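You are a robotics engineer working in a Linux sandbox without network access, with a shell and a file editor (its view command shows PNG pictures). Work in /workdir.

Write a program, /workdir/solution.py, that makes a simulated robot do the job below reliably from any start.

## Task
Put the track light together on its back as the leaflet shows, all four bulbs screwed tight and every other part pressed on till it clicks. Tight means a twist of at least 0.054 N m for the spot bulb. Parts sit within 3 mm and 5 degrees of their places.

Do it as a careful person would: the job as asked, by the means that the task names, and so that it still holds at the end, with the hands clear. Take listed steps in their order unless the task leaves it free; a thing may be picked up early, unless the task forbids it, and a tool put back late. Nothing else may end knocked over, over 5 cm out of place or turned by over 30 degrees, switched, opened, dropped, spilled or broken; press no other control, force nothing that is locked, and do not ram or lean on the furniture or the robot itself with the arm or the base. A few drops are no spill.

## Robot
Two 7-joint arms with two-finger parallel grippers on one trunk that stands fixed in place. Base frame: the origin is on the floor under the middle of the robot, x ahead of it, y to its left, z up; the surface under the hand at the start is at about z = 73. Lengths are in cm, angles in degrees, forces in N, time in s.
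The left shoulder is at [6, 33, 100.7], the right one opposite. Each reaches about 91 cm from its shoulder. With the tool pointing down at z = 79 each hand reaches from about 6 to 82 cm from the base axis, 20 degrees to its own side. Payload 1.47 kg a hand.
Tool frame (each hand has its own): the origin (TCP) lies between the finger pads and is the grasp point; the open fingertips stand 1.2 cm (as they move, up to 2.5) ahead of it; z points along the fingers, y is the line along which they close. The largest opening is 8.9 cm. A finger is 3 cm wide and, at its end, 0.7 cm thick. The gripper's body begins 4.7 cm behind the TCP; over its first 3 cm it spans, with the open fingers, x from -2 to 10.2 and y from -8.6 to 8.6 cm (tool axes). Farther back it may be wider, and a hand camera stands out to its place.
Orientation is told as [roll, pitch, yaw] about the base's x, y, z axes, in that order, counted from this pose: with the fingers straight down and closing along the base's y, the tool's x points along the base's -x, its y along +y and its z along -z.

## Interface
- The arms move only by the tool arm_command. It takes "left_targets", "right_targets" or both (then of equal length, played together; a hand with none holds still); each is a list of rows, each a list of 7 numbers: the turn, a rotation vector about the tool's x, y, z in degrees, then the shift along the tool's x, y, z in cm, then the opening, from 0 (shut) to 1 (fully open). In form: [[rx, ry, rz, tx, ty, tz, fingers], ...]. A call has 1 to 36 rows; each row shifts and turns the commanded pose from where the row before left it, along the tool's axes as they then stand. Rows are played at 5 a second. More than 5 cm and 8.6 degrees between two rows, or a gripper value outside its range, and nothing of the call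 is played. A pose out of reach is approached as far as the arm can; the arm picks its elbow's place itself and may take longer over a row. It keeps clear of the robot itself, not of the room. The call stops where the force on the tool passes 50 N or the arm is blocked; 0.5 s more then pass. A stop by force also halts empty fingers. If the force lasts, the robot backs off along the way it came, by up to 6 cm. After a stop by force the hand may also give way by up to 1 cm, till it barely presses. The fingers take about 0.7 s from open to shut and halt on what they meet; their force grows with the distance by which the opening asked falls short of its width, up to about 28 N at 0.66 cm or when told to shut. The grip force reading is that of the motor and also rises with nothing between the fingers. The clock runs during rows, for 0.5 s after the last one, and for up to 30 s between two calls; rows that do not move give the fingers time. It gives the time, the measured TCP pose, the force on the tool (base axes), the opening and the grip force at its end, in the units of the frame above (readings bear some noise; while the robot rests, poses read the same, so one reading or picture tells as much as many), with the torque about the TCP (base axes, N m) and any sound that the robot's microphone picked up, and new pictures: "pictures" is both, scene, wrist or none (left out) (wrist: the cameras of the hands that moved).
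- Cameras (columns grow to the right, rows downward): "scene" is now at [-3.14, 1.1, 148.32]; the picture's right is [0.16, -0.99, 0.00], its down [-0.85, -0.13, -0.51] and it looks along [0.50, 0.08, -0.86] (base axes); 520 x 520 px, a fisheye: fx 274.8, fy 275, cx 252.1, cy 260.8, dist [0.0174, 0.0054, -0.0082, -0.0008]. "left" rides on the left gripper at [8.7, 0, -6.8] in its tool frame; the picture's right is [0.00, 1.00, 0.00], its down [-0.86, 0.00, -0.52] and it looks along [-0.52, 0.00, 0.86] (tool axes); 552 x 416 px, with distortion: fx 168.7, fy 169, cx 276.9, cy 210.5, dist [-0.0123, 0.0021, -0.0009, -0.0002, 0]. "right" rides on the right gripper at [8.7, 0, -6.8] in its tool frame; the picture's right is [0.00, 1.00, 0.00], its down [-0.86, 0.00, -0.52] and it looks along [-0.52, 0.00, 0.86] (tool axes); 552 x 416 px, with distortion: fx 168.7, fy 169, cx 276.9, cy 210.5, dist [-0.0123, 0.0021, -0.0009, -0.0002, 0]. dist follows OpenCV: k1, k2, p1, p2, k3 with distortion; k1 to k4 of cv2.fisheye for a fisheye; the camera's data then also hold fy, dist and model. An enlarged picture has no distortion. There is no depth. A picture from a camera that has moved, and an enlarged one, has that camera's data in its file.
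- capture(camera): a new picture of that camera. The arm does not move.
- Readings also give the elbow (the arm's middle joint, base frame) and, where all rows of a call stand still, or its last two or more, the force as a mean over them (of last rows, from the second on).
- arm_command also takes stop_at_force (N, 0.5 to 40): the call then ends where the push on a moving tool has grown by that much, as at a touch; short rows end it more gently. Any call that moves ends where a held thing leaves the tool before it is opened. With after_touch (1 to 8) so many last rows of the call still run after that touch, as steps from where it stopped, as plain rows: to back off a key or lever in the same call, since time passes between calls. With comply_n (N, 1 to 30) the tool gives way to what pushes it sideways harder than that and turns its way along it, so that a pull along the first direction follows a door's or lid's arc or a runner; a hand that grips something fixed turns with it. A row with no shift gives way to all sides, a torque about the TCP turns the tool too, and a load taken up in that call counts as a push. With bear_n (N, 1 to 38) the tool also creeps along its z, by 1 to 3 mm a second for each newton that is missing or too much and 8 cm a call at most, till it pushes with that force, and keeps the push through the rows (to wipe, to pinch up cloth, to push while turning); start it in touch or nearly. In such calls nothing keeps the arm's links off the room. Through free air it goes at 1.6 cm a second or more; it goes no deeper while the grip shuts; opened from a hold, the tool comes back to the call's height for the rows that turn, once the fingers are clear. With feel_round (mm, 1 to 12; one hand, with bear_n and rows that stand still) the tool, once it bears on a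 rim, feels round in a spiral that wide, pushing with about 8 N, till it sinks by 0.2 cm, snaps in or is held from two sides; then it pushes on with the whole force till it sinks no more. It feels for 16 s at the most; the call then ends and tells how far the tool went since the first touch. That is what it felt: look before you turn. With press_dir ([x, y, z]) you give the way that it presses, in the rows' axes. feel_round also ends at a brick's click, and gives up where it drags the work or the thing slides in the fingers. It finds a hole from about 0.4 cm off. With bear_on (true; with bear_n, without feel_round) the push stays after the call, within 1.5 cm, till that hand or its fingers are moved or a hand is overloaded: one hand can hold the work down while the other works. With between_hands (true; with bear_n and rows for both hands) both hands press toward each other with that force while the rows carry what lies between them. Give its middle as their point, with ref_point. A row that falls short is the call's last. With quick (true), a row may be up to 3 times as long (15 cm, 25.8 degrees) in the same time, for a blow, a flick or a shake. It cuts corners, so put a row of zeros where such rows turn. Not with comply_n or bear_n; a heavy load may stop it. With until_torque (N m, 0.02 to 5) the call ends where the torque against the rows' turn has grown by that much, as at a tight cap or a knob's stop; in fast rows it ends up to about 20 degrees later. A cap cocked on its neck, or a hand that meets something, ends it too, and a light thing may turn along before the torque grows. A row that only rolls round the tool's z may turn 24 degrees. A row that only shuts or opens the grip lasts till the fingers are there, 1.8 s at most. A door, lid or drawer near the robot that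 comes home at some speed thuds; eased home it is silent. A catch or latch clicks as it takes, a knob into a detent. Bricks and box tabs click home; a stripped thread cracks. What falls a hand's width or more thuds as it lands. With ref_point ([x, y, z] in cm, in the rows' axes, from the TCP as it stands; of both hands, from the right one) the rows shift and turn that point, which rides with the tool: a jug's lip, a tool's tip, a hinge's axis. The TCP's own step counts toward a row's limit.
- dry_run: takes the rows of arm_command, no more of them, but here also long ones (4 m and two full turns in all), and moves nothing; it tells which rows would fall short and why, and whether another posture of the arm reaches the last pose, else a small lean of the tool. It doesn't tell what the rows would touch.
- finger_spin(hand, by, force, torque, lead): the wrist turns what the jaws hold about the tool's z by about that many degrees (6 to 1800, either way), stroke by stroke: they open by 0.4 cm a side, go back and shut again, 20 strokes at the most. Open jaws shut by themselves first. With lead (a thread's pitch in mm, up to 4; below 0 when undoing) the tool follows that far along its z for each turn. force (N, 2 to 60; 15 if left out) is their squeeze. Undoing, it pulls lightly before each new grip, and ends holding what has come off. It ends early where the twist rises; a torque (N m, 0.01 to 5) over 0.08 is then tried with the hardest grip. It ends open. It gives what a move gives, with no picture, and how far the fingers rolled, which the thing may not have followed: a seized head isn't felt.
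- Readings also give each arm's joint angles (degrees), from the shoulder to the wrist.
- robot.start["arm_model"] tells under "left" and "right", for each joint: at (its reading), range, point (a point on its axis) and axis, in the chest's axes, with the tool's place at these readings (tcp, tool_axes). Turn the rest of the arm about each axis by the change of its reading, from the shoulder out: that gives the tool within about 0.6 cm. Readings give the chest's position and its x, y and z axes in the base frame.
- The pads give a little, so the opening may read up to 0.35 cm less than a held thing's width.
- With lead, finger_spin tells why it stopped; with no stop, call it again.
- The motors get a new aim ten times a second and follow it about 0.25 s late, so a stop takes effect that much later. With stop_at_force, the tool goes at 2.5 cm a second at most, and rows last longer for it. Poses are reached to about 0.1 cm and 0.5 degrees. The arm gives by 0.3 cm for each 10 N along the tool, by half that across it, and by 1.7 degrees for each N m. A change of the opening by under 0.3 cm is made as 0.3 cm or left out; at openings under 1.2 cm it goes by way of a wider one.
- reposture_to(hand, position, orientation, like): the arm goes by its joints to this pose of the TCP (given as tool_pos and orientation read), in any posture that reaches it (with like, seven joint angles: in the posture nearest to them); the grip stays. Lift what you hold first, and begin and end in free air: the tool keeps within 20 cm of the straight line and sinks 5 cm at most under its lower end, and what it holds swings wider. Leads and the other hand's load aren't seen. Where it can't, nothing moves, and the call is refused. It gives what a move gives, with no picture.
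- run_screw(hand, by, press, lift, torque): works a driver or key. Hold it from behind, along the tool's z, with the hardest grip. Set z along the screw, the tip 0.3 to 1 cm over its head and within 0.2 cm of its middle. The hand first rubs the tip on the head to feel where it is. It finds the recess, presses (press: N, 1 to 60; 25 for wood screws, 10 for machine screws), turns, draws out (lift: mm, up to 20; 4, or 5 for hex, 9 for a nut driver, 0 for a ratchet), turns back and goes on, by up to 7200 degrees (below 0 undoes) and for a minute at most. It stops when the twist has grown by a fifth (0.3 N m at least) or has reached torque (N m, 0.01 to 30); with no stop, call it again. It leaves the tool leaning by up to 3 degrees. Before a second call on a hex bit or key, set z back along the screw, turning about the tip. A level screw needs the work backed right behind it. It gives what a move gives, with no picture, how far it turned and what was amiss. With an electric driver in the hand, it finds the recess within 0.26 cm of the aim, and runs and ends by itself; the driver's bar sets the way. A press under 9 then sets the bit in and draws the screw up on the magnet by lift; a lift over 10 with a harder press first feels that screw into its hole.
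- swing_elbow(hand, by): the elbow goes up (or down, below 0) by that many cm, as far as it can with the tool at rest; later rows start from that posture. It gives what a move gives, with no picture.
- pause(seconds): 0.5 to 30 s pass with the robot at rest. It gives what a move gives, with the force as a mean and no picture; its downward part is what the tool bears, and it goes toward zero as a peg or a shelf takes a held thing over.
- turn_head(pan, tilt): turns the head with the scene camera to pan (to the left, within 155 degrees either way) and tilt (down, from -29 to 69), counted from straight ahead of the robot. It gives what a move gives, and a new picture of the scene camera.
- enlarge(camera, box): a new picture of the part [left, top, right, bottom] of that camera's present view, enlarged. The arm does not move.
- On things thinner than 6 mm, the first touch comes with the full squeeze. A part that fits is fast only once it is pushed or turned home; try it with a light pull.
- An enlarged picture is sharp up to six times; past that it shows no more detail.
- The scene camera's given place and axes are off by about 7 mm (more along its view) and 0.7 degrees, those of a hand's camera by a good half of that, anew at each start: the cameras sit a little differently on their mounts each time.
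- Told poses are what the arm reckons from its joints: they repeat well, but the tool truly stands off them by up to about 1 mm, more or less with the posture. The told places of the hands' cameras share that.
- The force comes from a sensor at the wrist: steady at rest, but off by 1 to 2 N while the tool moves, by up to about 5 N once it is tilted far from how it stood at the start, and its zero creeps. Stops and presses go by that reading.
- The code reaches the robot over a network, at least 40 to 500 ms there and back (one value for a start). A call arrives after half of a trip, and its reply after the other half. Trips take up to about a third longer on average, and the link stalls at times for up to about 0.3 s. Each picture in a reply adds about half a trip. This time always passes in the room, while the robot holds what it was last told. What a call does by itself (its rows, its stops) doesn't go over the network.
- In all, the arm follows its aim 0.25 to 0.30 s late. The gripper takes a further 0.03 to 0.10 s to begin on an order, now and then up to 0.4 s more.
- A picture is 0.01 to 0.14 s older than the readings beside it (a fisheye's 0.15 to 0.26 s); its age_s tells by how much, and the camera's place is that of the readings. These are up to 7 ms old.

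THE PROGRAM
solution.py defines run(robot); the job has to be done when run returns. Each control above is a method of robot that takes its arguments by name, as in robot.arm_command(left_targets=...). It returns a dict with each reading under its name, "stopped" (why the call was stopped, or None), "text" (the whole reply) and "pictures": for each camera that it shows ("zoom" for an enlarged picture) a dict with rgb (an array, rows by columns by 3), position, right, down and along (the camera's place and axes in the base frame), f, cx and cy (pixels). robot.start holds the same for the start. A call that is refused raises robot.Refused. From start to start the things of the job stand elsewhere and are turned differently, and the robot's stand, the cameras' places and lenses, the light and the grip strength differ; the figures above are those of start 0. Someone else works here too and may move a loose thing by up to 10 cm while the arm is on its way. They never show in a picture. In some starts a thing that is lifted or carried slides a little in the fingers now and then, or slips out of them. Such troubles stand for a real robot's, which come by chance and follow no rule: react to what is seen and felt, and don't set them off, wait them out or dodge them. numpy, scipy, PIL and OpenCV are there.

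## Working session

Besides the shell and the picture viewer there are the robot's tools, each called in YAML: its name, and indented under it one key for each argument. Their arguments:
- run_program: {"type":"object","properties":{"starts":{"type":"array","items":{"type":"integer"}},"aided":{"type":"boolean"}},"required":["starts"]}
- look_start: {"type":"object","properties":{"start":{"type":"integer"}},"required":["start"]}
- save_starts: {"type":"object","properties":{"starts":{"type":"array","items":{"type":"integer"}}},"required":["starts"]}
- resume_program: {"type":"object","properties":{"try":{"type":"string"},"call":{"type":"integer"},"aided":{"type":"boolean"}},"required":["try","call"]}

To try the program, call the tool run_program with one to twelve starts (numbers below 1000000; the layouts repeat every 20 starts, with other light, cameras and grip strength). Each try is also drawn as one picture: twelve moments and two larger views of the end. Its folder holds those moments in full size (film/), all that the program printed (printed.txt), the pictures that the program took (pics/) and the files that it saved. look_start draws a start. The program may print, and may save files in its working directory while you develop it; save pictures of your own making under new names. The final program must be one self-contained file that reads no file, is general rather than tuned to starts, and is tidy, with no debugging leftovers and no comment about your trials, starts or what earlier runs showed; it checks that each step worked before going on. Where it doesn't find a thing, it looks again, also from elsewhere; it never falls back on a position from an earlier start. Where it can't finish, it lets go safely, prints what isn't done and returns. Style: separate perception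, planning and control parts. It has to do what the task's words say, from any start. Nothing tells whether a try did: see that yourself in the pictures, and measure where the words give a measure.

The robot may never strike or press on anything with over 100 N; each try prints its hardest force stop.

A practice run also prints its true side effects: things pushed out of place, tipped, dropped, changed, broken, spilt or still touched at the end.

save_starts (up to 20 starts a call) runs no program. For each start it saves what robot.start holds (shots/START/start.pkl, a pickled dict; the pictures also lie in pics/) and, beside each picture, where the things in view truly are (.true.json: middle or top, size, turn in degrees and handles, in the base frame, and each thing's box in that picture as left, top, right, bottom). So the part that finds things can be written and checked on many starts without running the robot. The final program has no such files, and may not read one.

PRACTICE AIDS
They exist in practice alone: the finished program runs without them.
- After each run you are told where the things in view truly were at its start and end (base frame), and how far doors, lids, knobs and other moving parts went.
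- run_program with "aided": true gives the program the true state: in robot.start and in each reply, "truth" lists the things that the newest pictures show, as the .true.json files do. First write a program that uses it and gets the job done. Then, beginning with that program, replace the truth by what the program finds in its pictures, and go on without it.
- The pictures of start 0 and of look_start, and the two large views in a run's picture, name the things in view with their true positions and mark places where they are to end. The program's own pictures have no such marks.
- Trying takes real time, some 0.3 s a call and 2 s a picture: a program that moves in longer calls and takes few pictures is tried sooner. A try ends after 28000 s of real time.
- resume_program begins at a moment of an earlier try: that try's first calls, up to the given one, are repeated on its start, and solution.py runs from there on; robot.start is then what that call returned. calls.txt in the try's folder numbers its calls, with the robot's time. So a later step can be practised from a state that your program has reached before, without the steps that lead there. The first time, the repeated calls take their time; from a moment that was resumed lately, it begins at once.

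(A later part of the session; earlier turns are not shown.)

```bash
cd /workdir; cat src/f_control.py
```

```text
# ==================================================================================================
# Control
# ==================================================================================================

class Trouble(Exception):
    """A step didn't work out; the part is looked for anew and tried again."""


class GivenUp(Exception):
    """The job can't be finished."""


class Arm:
    """One arm with its gripper and camera.  `aim` is where its tool rests if nothing pushes it."""
    POSTURE = [11, -5, 0, 110, 0, 75, -79]      # elbow up and in the shoulder's plane
    MOST_ROWS = 36

    def __init__(self, robot, name):
        self.robot, self.name = robot, name
        self.side = 1 if name == "left" else -1
        self.reply = robot.start
        self.aim = self.pose
        self.opening = FULL_OPENING     # as asked; 0 while a part is held
        self.gripped = 0.0              # the width of that part
        self.clicked = False
        self.lens = robot.start["pictures"][name]
        self.camera_places = []         # the camera's told place in the tool's frame, view by view
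        self.mount = np.eye(4)

    # Readings

    def read(self, what):
        return np.array(self.reply[f"{self.name}_{what}"], float)

    @property
    def pose(self):
        roll, pitch, yaw = self.read("orientation")
        return upright(*self.read("tool_pos"), yaw) @ turn(y=pitch) @ turn(x=roll) @ DOWN

    @property
    def width(self):
        return float(self.read("gripper_width"))

    @property
    def holding(self):
        """Whether the fingers still have what they were shut on."""
        return self.opening == 0 and abs(self.width - self.gripped) < 0.3

    @property
    def camera_in_tool(self):
        return np.mean(self.camera_places, axis=0)

    def ask(self, control, **arguments):
        """Runs one of the robot's controls, and listens for a click."""
        try:
            reply = control(**arguments)
        except self.robot.Refused as refusal:
            raise Trouble(f"the robot refused: {refusal}") from refusal
        self.clicked |= any(line.startswith("heard") and ("snap" in line or "click" in line)
                            for line in reply["text"].splitlines())
        return reply

    def call(self, control, **arguments):
        """Runs a control that moves the arm, and tells why it was stopped."""
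        self.reply = self.ask(control, **arguments)
        self.aim = self.pose
        return self.reply["stopped"] or ""

    def view(self, box, blockers=()):
        reply = self.ask(self.robot.enlarge, camera=self.name, box=[int(v) for v in box])
        view = View(reply["pictures"]["zoom"], self.mount, blockers)
        self.camera_places.append(inverse(self.pose) @ view.told)
        view.blockers.append((gripper_shape(self.width), self.tool_in(view)))
        return view

    def view_of(self, points, margin, blockers=()):
        """An enlarged view that holds the points, with a margin in cm round them."""
        around = np.asarray(points)[:, None] + margin * np.vstack([np.eye(3), -np.eye(3)])
        camera = self.pose @ self.camera_in_tool @ self.mount
        pixels = project(self.lens, camera, around.reshape(-1, 3))
        whole = np.array(self.lens["rgb"].shape[1::-1]) - 1.0
        size = whole * np.clip((np.ptp(pixels, axis=0) / whole).max(), 1 / 6, 1)
        corner = np.clip((pixels.min(axis=0) + pixels.max(axis=0) - size) / 2, 0, whole - size)
        return self.view(np.r_[corner, corner + size], blockers)

    def tool_in(self, view):
        """The tool's pose when the view was taken."""
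        return view.told @ inverse(self.camera_in_tool)

    # Rows

    def row(self, rotation=(0, 0, 0), step=(0, 0, 0), opening=None):
        share = np.clip((self.opening if opening is None else opening) / FULL_OPENING, 0, 1)
        return np.r_[rotation, step, share].tolist()

    def rows_between(self, start, goal, step):
        """Rows along the straight line, half as long at both ends."""
        rotation = rotation_vector(inverse(start) @ goal)
        way = goal[:3, 3] - start[:3, 3]
        count = np.ceil(max(np.linalg.norm(way) / step, np.linalg.norm(rotation) / 8.4, 1e-3))
        shares = np.ones(1) if count == 1 else np.r_[0.5, np.ones(int(count) - 1), 0.5] / count
        rows = []
        for share in shares:
            rows.append(self.row(share * rotation, share * way @ start[:3, :3]))
            start = start @ turn(*share * rotation)
        return rows

    def play(self, rows, **options):
        """Plays the rows, and tells why they were stopped."""
        held = self.holding
        for first in range(0, len(rows), self.MOST_ROWS):
            stopped = self.call(self.robot.arm_command, **options,
                                **{f"{self.name}_targets": rows[first:first + self.MOST_ROWS]})
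            if held and not self.holding:
                raise Trouble("it slipped in the fingers")
            if stopped:
                return stopped
        return ""

    # Free moves

    def move(self, *goals, step=4.5, rest=2, guarded=False):
        """Goes through the poses in straight lines, and comes to rest at the last."""
        rows, start = [], self.aim
        for goal in goals:
            if goal is goals[-1] or not np.allclose(start, goal, atol=0.05):
                rows += [self.row()] * bool(rows) + self.rows_between(start, goal, step)
                start = goal
        stopped = self.play(rows + [self.row()] * rest, **{"stop_at_force": 10} if guarded else {})
        if "left the tool" in stopped:      # the fingers have only come off something
            self.move(goals[-1], step=step, rest=rest, guarded=guarded)
        elif stopped:
            raise Trouble(stopped)

    def settle_onto(self, goal):
        """Comes down onto the goal in three guarded moves that take out the level error."""
        self.move(shift(z=1.0) @ goal, step=2.0, guarded=True)
        for over, gain in (0.5, 0.9), (0.0, 0.5):
            error = goal[:3, 3] + over * UP - self.aim[:3, 3]
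            self.move(shift(*error * [gain, gain, 1]) @ self.aim, guarded=True)
        self.check_over(goal, 0.4)

    def check_over(self, goal, within):
        if gap(self.pose, goal) > within:
            raise Trouble("the arm doesn't get there")

    def reposture(self, goal):
        self.call(self.robot.reposture_to, hand=self.name, position=goal[:3, 3].tolist(),
                  orientation=roll_pitch_yaw(goal @ DOWN).tolist(), like=self.POSTURE)

    # Fingers

    def open(self, opening):
        self.opening = min(opening, FULL_OPENING)
        self.play([self.row()] * 3)

    def shut_on(self, width):
        """Shuts slowly, so as to centre the part first, and tells whether it has that width."""
        rows = [self.row(opening=min(width + extra, self.opening))
                for extra in np.arange(1.0, -0.8, -0.35)]
        self.play(rows + [self.row(opening=0)] * 2)
        self.opening, self.gripped = 0, self.width
        return abs(self.gripped - width) < 0.35

    # Moves in touch

    @property
    def down(self):
        """Straight down, in the tool's axes."""
        return -self.aim[2, :3]

    def lower(self, distance, force, step):
        """Goes straight down till something resists, and tells whether something did."""
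        count = max(1, int(np.ceil(distance / step)))
        rows = [self.row(step=self.down * distance / count)] * count
        return bool(self.play(rows + [self.row()], stop_at_force=force))

    def rub(self, radius, force):
        """Circles twice under a light push, so that the load slides off a bevel into its hole."""
        steps = np.arange(13)
        radii = radius * np.clip(np.minimum(steps / 3, (12 - steps) / 2), 0, 1)
        angles = steps * np.pi / 3
        path = radii[:, None] * np.c_[np.cos(angles), np.sin(angles), 0 * angles]
        rows = [self.row(step=step @ self.aim[:3, :3]) for step in np.diff(path, axis=0)]
        self.play([self.row()] * 2 + rows + [self.row()], bear_n=force,
                  press_dir=self.down.tolist())

    def bear(self, force, rows):
        """Pushes straight down with that force, and gives way sideways."""
        self.play([self.row()] * rows, bear_n=force, comply_n=3, press_dir=self.down.tolist())

    def spin(self, degrees, torque, lead):
        """Turns what stands between the fingers, stroke by stroke, till the twist rises."""
        self.call(self.robot.finger_spin, hand=self.name, by=degrees, force=15, torque=torque,
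                  lead=np.copysign(lead, degrees))
        self.opening = self.width

    def twist_after(self, rows, **options):
        """Plays the rows, and gives the torque against a clockwise turn of the tool."""
        self.play(rows, **options)
        return -self.read("wrist_torque") @ self.pose[:3, 2]

    def tighten(self, width, torque):
        """Grips and turns on in short steps, up to about the torque; gives the twist reached.

        A light push keeps the part underneath from swivelling along too early.
        """
        zero = np.mean([self.twist_after([self.row()]) for _ in range(4)])
        self.shut_on(width)
        self.play([self.row()] * 3, bear_n=6)
        twists = []
        while len(twists) < 3 or (len(twists) < 10 and np.mean(twists[-3:]) < torque):
            rows = [self.row((0, 0, 2))] * 2 + [self.row()]
            twists.append(self.twist_after(rows, bear_n=6) - zero)
        return np.mean(twists[-3:])
```

```bash
cd /workdir; cat src/g_job.py
```

```text
# ==================================================================================================
# The job
# ==================================================================================================

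WORK_AREA = (57, 0), (32, 56)       # middle and half size of what the two arms reach
SURVEY_BOX = (96, 0, 456, 270)      # the part of a hand camera's view that is clear of the gripper
TIGHT = 0.054                       # N m
THREAD_LEAD = 3.4                   # mm
SURE_FIND = 0.56                    # the match that ends the search for a missing part
LIKELY_FIND = 0.4                   # and the least that is tried once all has been searched
MOST_SETBACKS = 8                   # in a row, before the job is given up


class Job:
    def __init__(self, robot):
        self.arms = {1: Arm(robot, "left"), -1: Arm(robot, "right")}
        self.arm = self.arms[-1]        # the arm at work; the other one is parked
        self.scene = Scene(mat=TABLE)
        self.load = None                # the part in the fingers
        self.held = None                # its pose in the tool's frame
        self.way_back = None            # the tool pose that sets it down again
        self.lost_at = None             # where a missing part was last seen
        self.finds = []                 # where searches have found missing parts before
        self.track_in_doubt = False

    # Getting about

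    def below(self):
        """How far the fingers or their load reach under the TCP."""
        return max(tips_ahead(2), overhang(self.load.kind, self.held) if self.load else 0)

    def travel(self, goal, stay_up=False):
        """Goes up, over everything on the way, and down to the goal."""
        arm, other = self.arm, self.arms[-self.arm.side]
        if goal[1, 3] * other.side > 9:
            other.move(parking_pose(other.side, farther=12), rest=0)
        z = self.scene.travel_height(arm.aim, goal, self.below(), self.load)
        arm.move(at_height(arm.aim, max(z, arm.aim[2, 3])), at_height(goal, max(z, goal[2, 3])),
                 step=4.5 if self.load is None else 3.5)
        if not stay_up and z > goal[2, 3]:
            arm.move(goal, step=2.0, guarded=True)

    def park(self):
        arm = self.arm
        self.travel(parking_pose(arm.side))
        if abs(arm.read("joint angles")[2]) > 15:
            arm.reposture(parking_pose(arm.side))

    def use(self, side):
        if self.arm.side != side:
            self.park()
            self.arm = self.arms[side]

    # Finding things

    def survey(self):
        """Calibrates both cameras, and finds the track and the parts."""
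        for side in -1, 1:
            self.arms[side].reposture(parking_pose(side))
        self.scene.mat = float(np.mean([self.calibrate(side) for side in (-1, 1)]))
        pose, views = self.find_track()
        self.scene.track = Part(TRACK, pose)
        self.add_parts(views)
        self.lost_at = self.scene.track.middle

    def overview(self, side, attempt):
        self.use(side)
        views = []
        for pose in survey_poses(side, attempt):
            self.travel(pose)
            blockers = [(part.kind.shape, part.pose) for part in self.scene.parts]
            views.append(self.arm.view(SURVEY_BOX, blockers))
        return views

    def calibrate(self, side):
        """Finds how an arm's camera sits, from a bulb on its side; gives the mat's height."""
        for attempt in range(3):
            bulb = best_of(find_in_depth(BULB, view, TABLE + up, (52, 22 * side), (18, 20))
                           for view, up in product(self.overview(side, attempt), (-0.5, 2, 4.5)))
            face = self.sight(carry(bulb.pose, BULB.face * UP)) if bulb.match > FAR_MATCH else None
            if face is not None:
                return face[2] - BULB.face
            self.arm.mount = np.eye(4)
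        raise Trouble(f"the {self.arm.name} camera finds no bulb to be calibrated on")

    def sight(self, face):
        """Looks at a bulb's face from all round, and gives its place if the views agree."""
        arm, sightings = self.arm, []
        for offset in calibration_offsets(arm.side):
            arm.move(shift(*face) @ offset)
            view = arm.view_of([face], 4.5)
            fit = find_in_depth(BULB, view, face[2] - BULB.face, face, (2.5, 2.5))
            sighting = view.told, carry(inverse(view.pose) @ fit.pose, BULB.face * UP)
            mount, place, miss = solve_mount(sightings + [sighting])
            if fit.match > NEAR_MATCH and miss < 0.07:
                arm.mount, face = mount, place
                sightings.append(sighting)
            elif not sightings:
                break
        arm.move(pointing_down(*face + 18 * UP, 90 * arm.side), rest=0)
        return face if len(sightings) >= 6 else None

    def find_track(self):
        """Gives the track's pose, and the views of the whole work that show it."""
        for attempt in range(3):
            first = self.arm.side
            views = self.overview(first, attempt) + self.overview(-first, attempt)
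            fit = find_upright(TRACK, views, self.scene.mat, *WORK_AREA)[0]
            if self.scene.track:
                fit = best_of([fit, refine_track(self.scene.track.pose, views)])
            if fit.match > FAR_MATCH:
                return fit.pose, views
        raise Trouble("the track isn't found")

    def add_parts(self, views):
        """Adds to the scene the parts that the views show, the plainest ones last."""
        scene = self.scene
        for kind in HOLDER, SHADE, BULB, COVER, ADAPTER, CONNECTOR, STOP:
            for fit in find_upright(kind, views, scene.mat, *WORK_AREA, len(kind.places) + 3):
                part = Part(kind, fit.pose)
                taken = scene.taken(part, min(kind.size[:2]) / 2 - 0.5)
                if fit.match > FAR_MATCH and scene.missing(kind) and not taken:
                    scene.parts.append(part)
        scene.laid_out = [Part(thing.kind, thing.pose) for thing in scene.things()]

    def candidates(self, kind, point, hunches):
        """Fits of a part round a point, from two views in which all known things are left out.

        The views are from afar, or from close by if there are hunches about its pose.
        """
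        scene, views, close = self.scene, [], bool(hunches)
        self.use(side_for(point, self.arm.side))
        for pose in stereo_poses(self.arm.side, point, 12 if close else 24):
            self.travel(pose, stay_up=True)
            blockers = scene.blockers(point)
            views.append(self.arm.view_of([point + 2 * UP], 8 if close else 16, blockers))
            for thing in scene.things():
                views[-1].explain(thing.kind.shape, thing.pose)
        return [fit for fit in find_anyhow(kind, views, point, 1 if close else 3, hunches)
                if fit.match > FAINT_MATCH and scene.plausible(Part(kind, fit.pose))]

    def findings(self, kind):
        """Looks all over for a missing part, and gives a close fit of all that may be it."""
        examined = []
        for spot in search_spots(self.scene, self.lost_at):
            hunches = [fit.pose for fit in self.candidates(kind, spot, [])[:6]]
            for hunch in hunches:
                point = np.r_[carry(hunch, kind.middle)[:2], spot[2]]
                if all(np.linalg.norm((point - other) * [1, 1, 2]) > 2.5 for other in examined):
                    examined.append(point)
                    yield from self.candidates(kind, point, hunches)[:1]

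    def weighed(self, kind, fit):
        """A find counts more near where the part was, and less where one has come to nothing."""
        part = Part(kind, fit.pose)
        near = part.distance(self.lost_at) < 10
        tried = sum(part.way_to(find.pose) < 1.5 for find in self.finds if find.kind is kind)
        return Fit(fit.pose, fit.match + 0.05 * near - 0.05 * tried)

    def search(self, kind):
        fit = first_good((self.weighed(kind, fit) for fit in self.findings(kind)), SURE_FIND)
        if fit is None or fit.match < LIKELY_FIND:
            raise GivenUp(f"one {kind.name} is nowhere to be seen")
        pose = upright(*fit.pose[:3, 3], yaw_of(fit.pose)) if stands(fit.pose) else fit.pose
        self.scene.parts.append(Part(kind, pose))
        self.finds.append(Part(kind, pose))

    def lose(self, part, why):
        self.scene.parts.remove(part)
        self.lost_at = part.middle
        raise Trouble(why)

    # Looking closely

    def look_at(self, part, margin):
        return self.arm.view_of(part.points, margin, self.scene.blockers(part.middle, part))

    def measure_loose(self, part):
        """Sees anew where a part is that is about to be taken, and gives how far off it was."""
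        fit = find_again(part.kind, part.pose, self.look_at(part, 1.2))
        off = part.way_to(fit.pose)
        if fit.match < (FAR_MATCH if off < 0.35 else GOOD_MATCH):
            self.lose(part, "it isn't where it was")
        part.pose = fit.pose
        return off

    def measure_load(self):
        """Sees anew how the part sits between the fingers."""
        arm, part = self.arm, self.load
        part.pose = self.load_pose()
        view = arm.view_of(part.points, 0.5)
        tool = arm.tool_in(view)
        fit = refine_held(part.kind, tool @ self.held, view)
        if not confirms(fit, tool @ self.held):
            raise Trouble("it doesn't sit right in the fingers")
        self.held, part.pose = inverse(tool) @ fit.pose, fit.pose

    def measure_base(self, kind, place):
        """Sees anew where the part stands that takes this one."""
        base = self.scene.fitted(GOES_ON[kind], place)
        pivot = np.array([place if base.kind is TRACK else 0, 0, base.kind.face])
        point = carry(base.pose, pivot)
        view = self.arm.view_of([point], 4.2, self.scene.blockers(point, base))
        fit = refine_standing(base.kind, base.pose, view, pivot)
        if not confirms(fit, base.pose):
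            self.track_in_doubt = True
            raise Trouble(f"the {base.kind.name} isn't seen where it should be")
        base.pose = fit.pose

    def inspect(self, part, home):
        """Looks how a part sits that was put on, and tells whether it may be home."""
        guess = upright(*home[:3, 3], yaw_of(part.pose))
        view = self.look_at(part, 0.7)
        if part.kind is BULB:
            guess = find_upright(BULB, [view], home[2, 3], home[:2, 3], (1, 1), z_slack=0.5)[0].pose
        fit = refine_standing(part.kind, guess, view, tilt=1.0, z_slack=0.5)
        if fit.match < NEAR_MATCH:
            return True
        part.pose = fit.pose
        return abs(fit.pose[2, 3] - home[2, 3]) < 0.35

    # Taking a part

    def take(self, part, plan=plan_grip):
        arm = self.arm
        for _ in range(3):
            grip = plan(self.scene, arm.side, part)
            arm.opening = grip.opening
            above = at_height(grip.tool, part.top + 1.2 + tips_ahead(grip.opening))
            if gap(arm.aim, above) > 1:
                self.travel(above)
            else:
                arm.move(above, guarded=True)
            arm.check_over(above, 2)
            if self.measure_loose(part) > 0.7:
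                continue
            grip = plan(self.scene, arm.side, part)
            if self.straddle(part, grip):
                if arm.shut_on(grip.width):
                    self.load, self.held, self.way_back = part, squeezed(part, arm.pose), arm.pose
                    return
                arm.open(max(grip.opening, arm.width + 1))
            arm.move(at_height(arm.aim, above[2, 3]), step=2.5)
        self.lose(part, "it can't be gripped")

    def straddle(self, part, grip):
        """Lowers the open fingers round the part, and tells whether it is still between them."""
        arm = self.arm
        arm.opening = grip.opening
        arm.move(at_height(grip.tool, arm.aim[2, 3]), rest=0)
        if arm.lower(arm.aim[2, 3] - grip.tool[2, 3], 10, 0.5):
            return False
        refine = refine_standing if stands(part.pose) else refine_freely
        fit = refine(part.kind, part.pose, self.look_at(part, 0.5))
        there = fit.match > FAR_MATCH and part.way_to(fit.pose) < 0.45
        if there and confirms(fit, part.pose):
            part.pose = fit.pose
        return there

    # Parts that lie, or stand too close to others or too far away

    def pick_up(self, part):
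        """Takes a part in any way it can; one that lies goes from hand to hand till it is up."""
        self.use(side_for(part.middle, self.arm.side))
        self.take(part, plan_pick)
        ends = plan_passes(part, self.arm.pose)
        if ends:
            self.park()
        for end in ends:
            self.pass_over(end)

    def pass_over(self, end):
        """Passes the load to the other hand, which takes it by that end."""
        giver, taker, part = self.arm, self.arms[-self.arm.side], self.load
        offer = plan_offer(giver.side, part.kind, self.held, end)
        part.pose = offer @ self.held
        grip = plan_taking_over(part, offer, end)
        try:
            giver.reposture(shift(y=12 * giver.side) @ offer)
            taker.reposture(grip.tool @ shift(z=-14))
            taker.opening = grip.opening
            giver.move(offer, step=3.5)
            for back in 6, 3.5:
                taker.move(grip.tool @ shift(z=-back), step=2.5)
                self.measure_offered(giver, taker)
                grip = plan_taking_over(part, giver.pose, end)
            taker.move(grip.tool, step=0.5, guarded=True)
            if not taker.shut_on(grip.width):
                raise Trouble("the other hand doesn't get hold of it")
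            self.arm, self.held = taker, squeezed(part, taker.pose)
            self.way_back = plan_putting_aside(self.scene, taker.side, part, self.held)
        finally:
            self.part_hands()

    def measure_offered(self, giver, taker):
        """Sees how the part that one hand holds out lies before the other."""
        part = self.load
        part.pose = self.load_pose()
        view = taker.view_of(part.points, 0.7, [(gripper_shape(giver.width), giver.pose)])
        fit = refine_freely(part.kind, part.pose, view)
        if fit.match < FAR_MATCH:
            raise Trouble("it doesn't sit right in the fingers")
        self.held, part.pose = inverse(giver.pose) @ fit.pose, fit.pose

    def part_hands(self):
        """Draws the empty hand back from the one that holds the load, and parks both."""
        empty = self.arms[-self.arm.side]
        empty.open(empty.width + PLAY)
        empty.move(empty.aim @ shift(z=-7), step=2.5, rest=0)
        empty.move(shift(y=10 * empty.side) @ empty.aim, rest=0)
        for arm in empty, self.arm:
            arm.reposture(parking_pose(arm.side))

    def put_down(self):
        """Frees the hand: what it still has is set down gently."""
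        arm, part = self.arm, self.load
        if arm.width > 0.5:
            hang = 0 if arm.holding else max(part.kind.size)
            self.held = shift(z=hang) @ self.held
            with suppress(Trouble):     # from wherever the hand gets to, it goes down to a touch
                self.travel(shift(z=1.5 + hang) @ self.way_back)
            arm.lower(arm.aim[2, 3] - self.way_back[2, 3] + 0.5, 4, 0.2)
        self.let_go()
        if tilt_of(part.pose) < LEANING:
            part.pose = self.scene.fallen(part)

    # Putting a part on

    def load_pose(self):
        return self.arm.pose @ self.held

    def height_over(self, home):
        return self.load_pose()[2, 3] - home[2, 3]

    def line_up(self, place):
        """Carries the load to just over where it enters; gives its home."""
        arm, kind, scene = self.arm, self.load.kind, self.scene
        tool = plan_setting(arm.side, kind, self.held, scene.home(kind, place))
        self.travel(shift(z=kind.entry + 3) @ tool @ shift(x=-3.5), stay_up=True)
        arm.check_over(tool, 5.5)
        self.measure_load()
        self.measure_base(kind, place)
        home = scene.home(kind, place)
        tool = plan_setting(arm.side, kind, self.held, home)
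        arm.move(at_height(tool, arm.aim[2, 3]), step=2.5, rest=0)
        arm.settle_onto(shift(z=kind.entry + 0.3) @ tool)
        return home

    def insert(self, home):
        """Lowers the load into the part that takes it, and tells whether it went in."""
        arm, kind = self.arm, self.load.kind
        if kind.entry < 3 or not arm.lower(self.height_over(home) - 1.5, 6, 0.45):
            arm.lower(self.height_over(home) + 0.3, 5, 0.22)
        for radius in 0.22, 0.32, 0.42:
            if self.height_over(home) > kind.catch:
                arm.rub(radius, 4)
        if self.height_over(home) < kind.catch + 0.25:
            arm.bear(kind.push, 10 if kind.push > 10 else 5)
        if self.height_over(home) < kind.catch or arm.clicked:
            return True
        arm.bear(2, 8)      # lifting from a hard push would drag the track along
        return False

    def let_go(self):
        """Opens the fingers, and lifts them clear of the part."""
        arm, part = self.arm, self.load
        part.pose, self.load = self.load_pose(), None
        arm.open(arm.width + PLAY)
        self.rise_over(part)

    def rise_over(self, part):
        arm = self.arm
        z = max(part.top + 2 + tips_ahead(arm.opening), arm.aim[2, 3])
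        arm.move(pointing_down(*arm.aim[:2, 3], z, yaw_of(arm.aim)), step=2.5)

    def press_with_tips(self, part, force):
        arm, kind = self.arm, part.kind
        arm.opening = kind.press_span
        z = part.pose[2, 3] + kind.face + tips_ahead(kind.press_span) + 0.6
        tool = pointing_down(*part.pose[:2, 3], z, yaw_of(arm.aim))
        arm.move(at_height(tool, max(arm.aim[2, 3], z + 1.0)), rest=1)
        arm.settle_onto(tool)
        arm.lower(1.5, 6, 0.25)
        arm.bear(force, 10)
        arm.move(shift(z=2.5) @ tool, step=1.0, rest=0)
        arm.opening = kind.size[1] + PLAY
        self.rise_over(part)

    def press_home(self, home):
        """Lets go of a part that is in, presses it till it clicks, and tells whether it did."""
        part = self.load
        self.let_go()
        for force in 26, 30, 34:
            if self.inspect(part, home) and self.arm.clicked:
                return True
            self.press_with_tips(part, force)
        return self.inspect(part, home) and self.arm.clicked

    def screw_home(self, home):
        """Screws in a bulb that stands in its holder, and tells whether it is down and tight."""
        arm, part, width = self.arm, self.load, BULB.size[1]
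        if tilt_of(self.held @ DOWN) > 2.5 or np.linalg.norm(self.held[:2, 3]) > 0.25:
            self.let_go()
            self.take(part)
        arm.spin(1080, 1.1 * TIGHT, THREAD_LEAD)
        twist = arm.tighten(width, 1.5 * TIGHT)
        self.let_go()
        if self.inspect(part, home) and twist > 1.1 * TIGHT:
            return True
        self.take(part)
        arm.spin(-900, 1.1 * TIGHT, THREAD_LEAD)
        arm.shut_on(width)
        return False

    def install(self, part, place):
        fasten = self.screw_home if part.kind is BULB else self.press_home
        for _ in range(3):
            if self.load is None:
                self.take(part)
            self.arm.clicked = False
            home = self.line_up(place)
            if self.insert(home) and fasten(home):
                part.place = place
                return
        raise Trouble("it doesn't go on")

    # The leaflet's steps

    def advance(self, kind):
        """Puts on one part of the kind, or makes one ready for that; tells whether one went on."""
        scene = self.scene
        if self.load:
            self.put_down()
        if self.track_in_doubt:
            scene.move_track(self.find_track()[0])
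            self.track_in_doubt = False
        while scene.missing(kind):
            self.search(kind)
        choice = plan_next(scene, kind, self.arm.side)
        if choice:
            side, part, place = choice
            self.use(side)
        else:
            part = max(scene.loose(kind), key=lambda part: tilt_of(part.pose))
            self.pick_up(part)
            place = plan_place(scene, self.arm.side, kind, self.held)
        if place is None:
            self.way_back = plan_putting_aside(scene, self.arm.side, part, self.held)
            self.put_down()
            return False
        self.install(part, place)
        return True

    def assemble(self, kind):
        setbacks = 0
        while self.scene.open_places(kind):
            if setbacks == MOST_SETBACKS:
                raise GivenUp(f"one {kind.name} can't be put on")
            try:
                setbacks = 0 if self.advance(kind) else setbacks + 1
            except Trouble as trouble:
                print(f"{kind.name}: {trouble}")
                setbacks += 1

    def finish(self):
        if self.load:
            self.put_down()
        self.park()


def run(robot):
    job = Job(robot)
    try:
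        job.survey()
        for kind in LEAFLET_ORDER:
            job.assemble(kind)
    except Exception as reason:     # whatever went wrong, the hand is still to let go safely
        print(f"Given up: {reason}")
    try:
        job.finish()
    except Trouble as trouble:
        print(f"The hand isn't parked: {trouble}")
    undone = [f"{len(places)} x {kind.name}" for kind in LEAFLET_ORDER
              if (places := job.scene.open_places(kind))]
    print("Not done: " + ", ".join(undone) if undone else "The track light is put together.")
```

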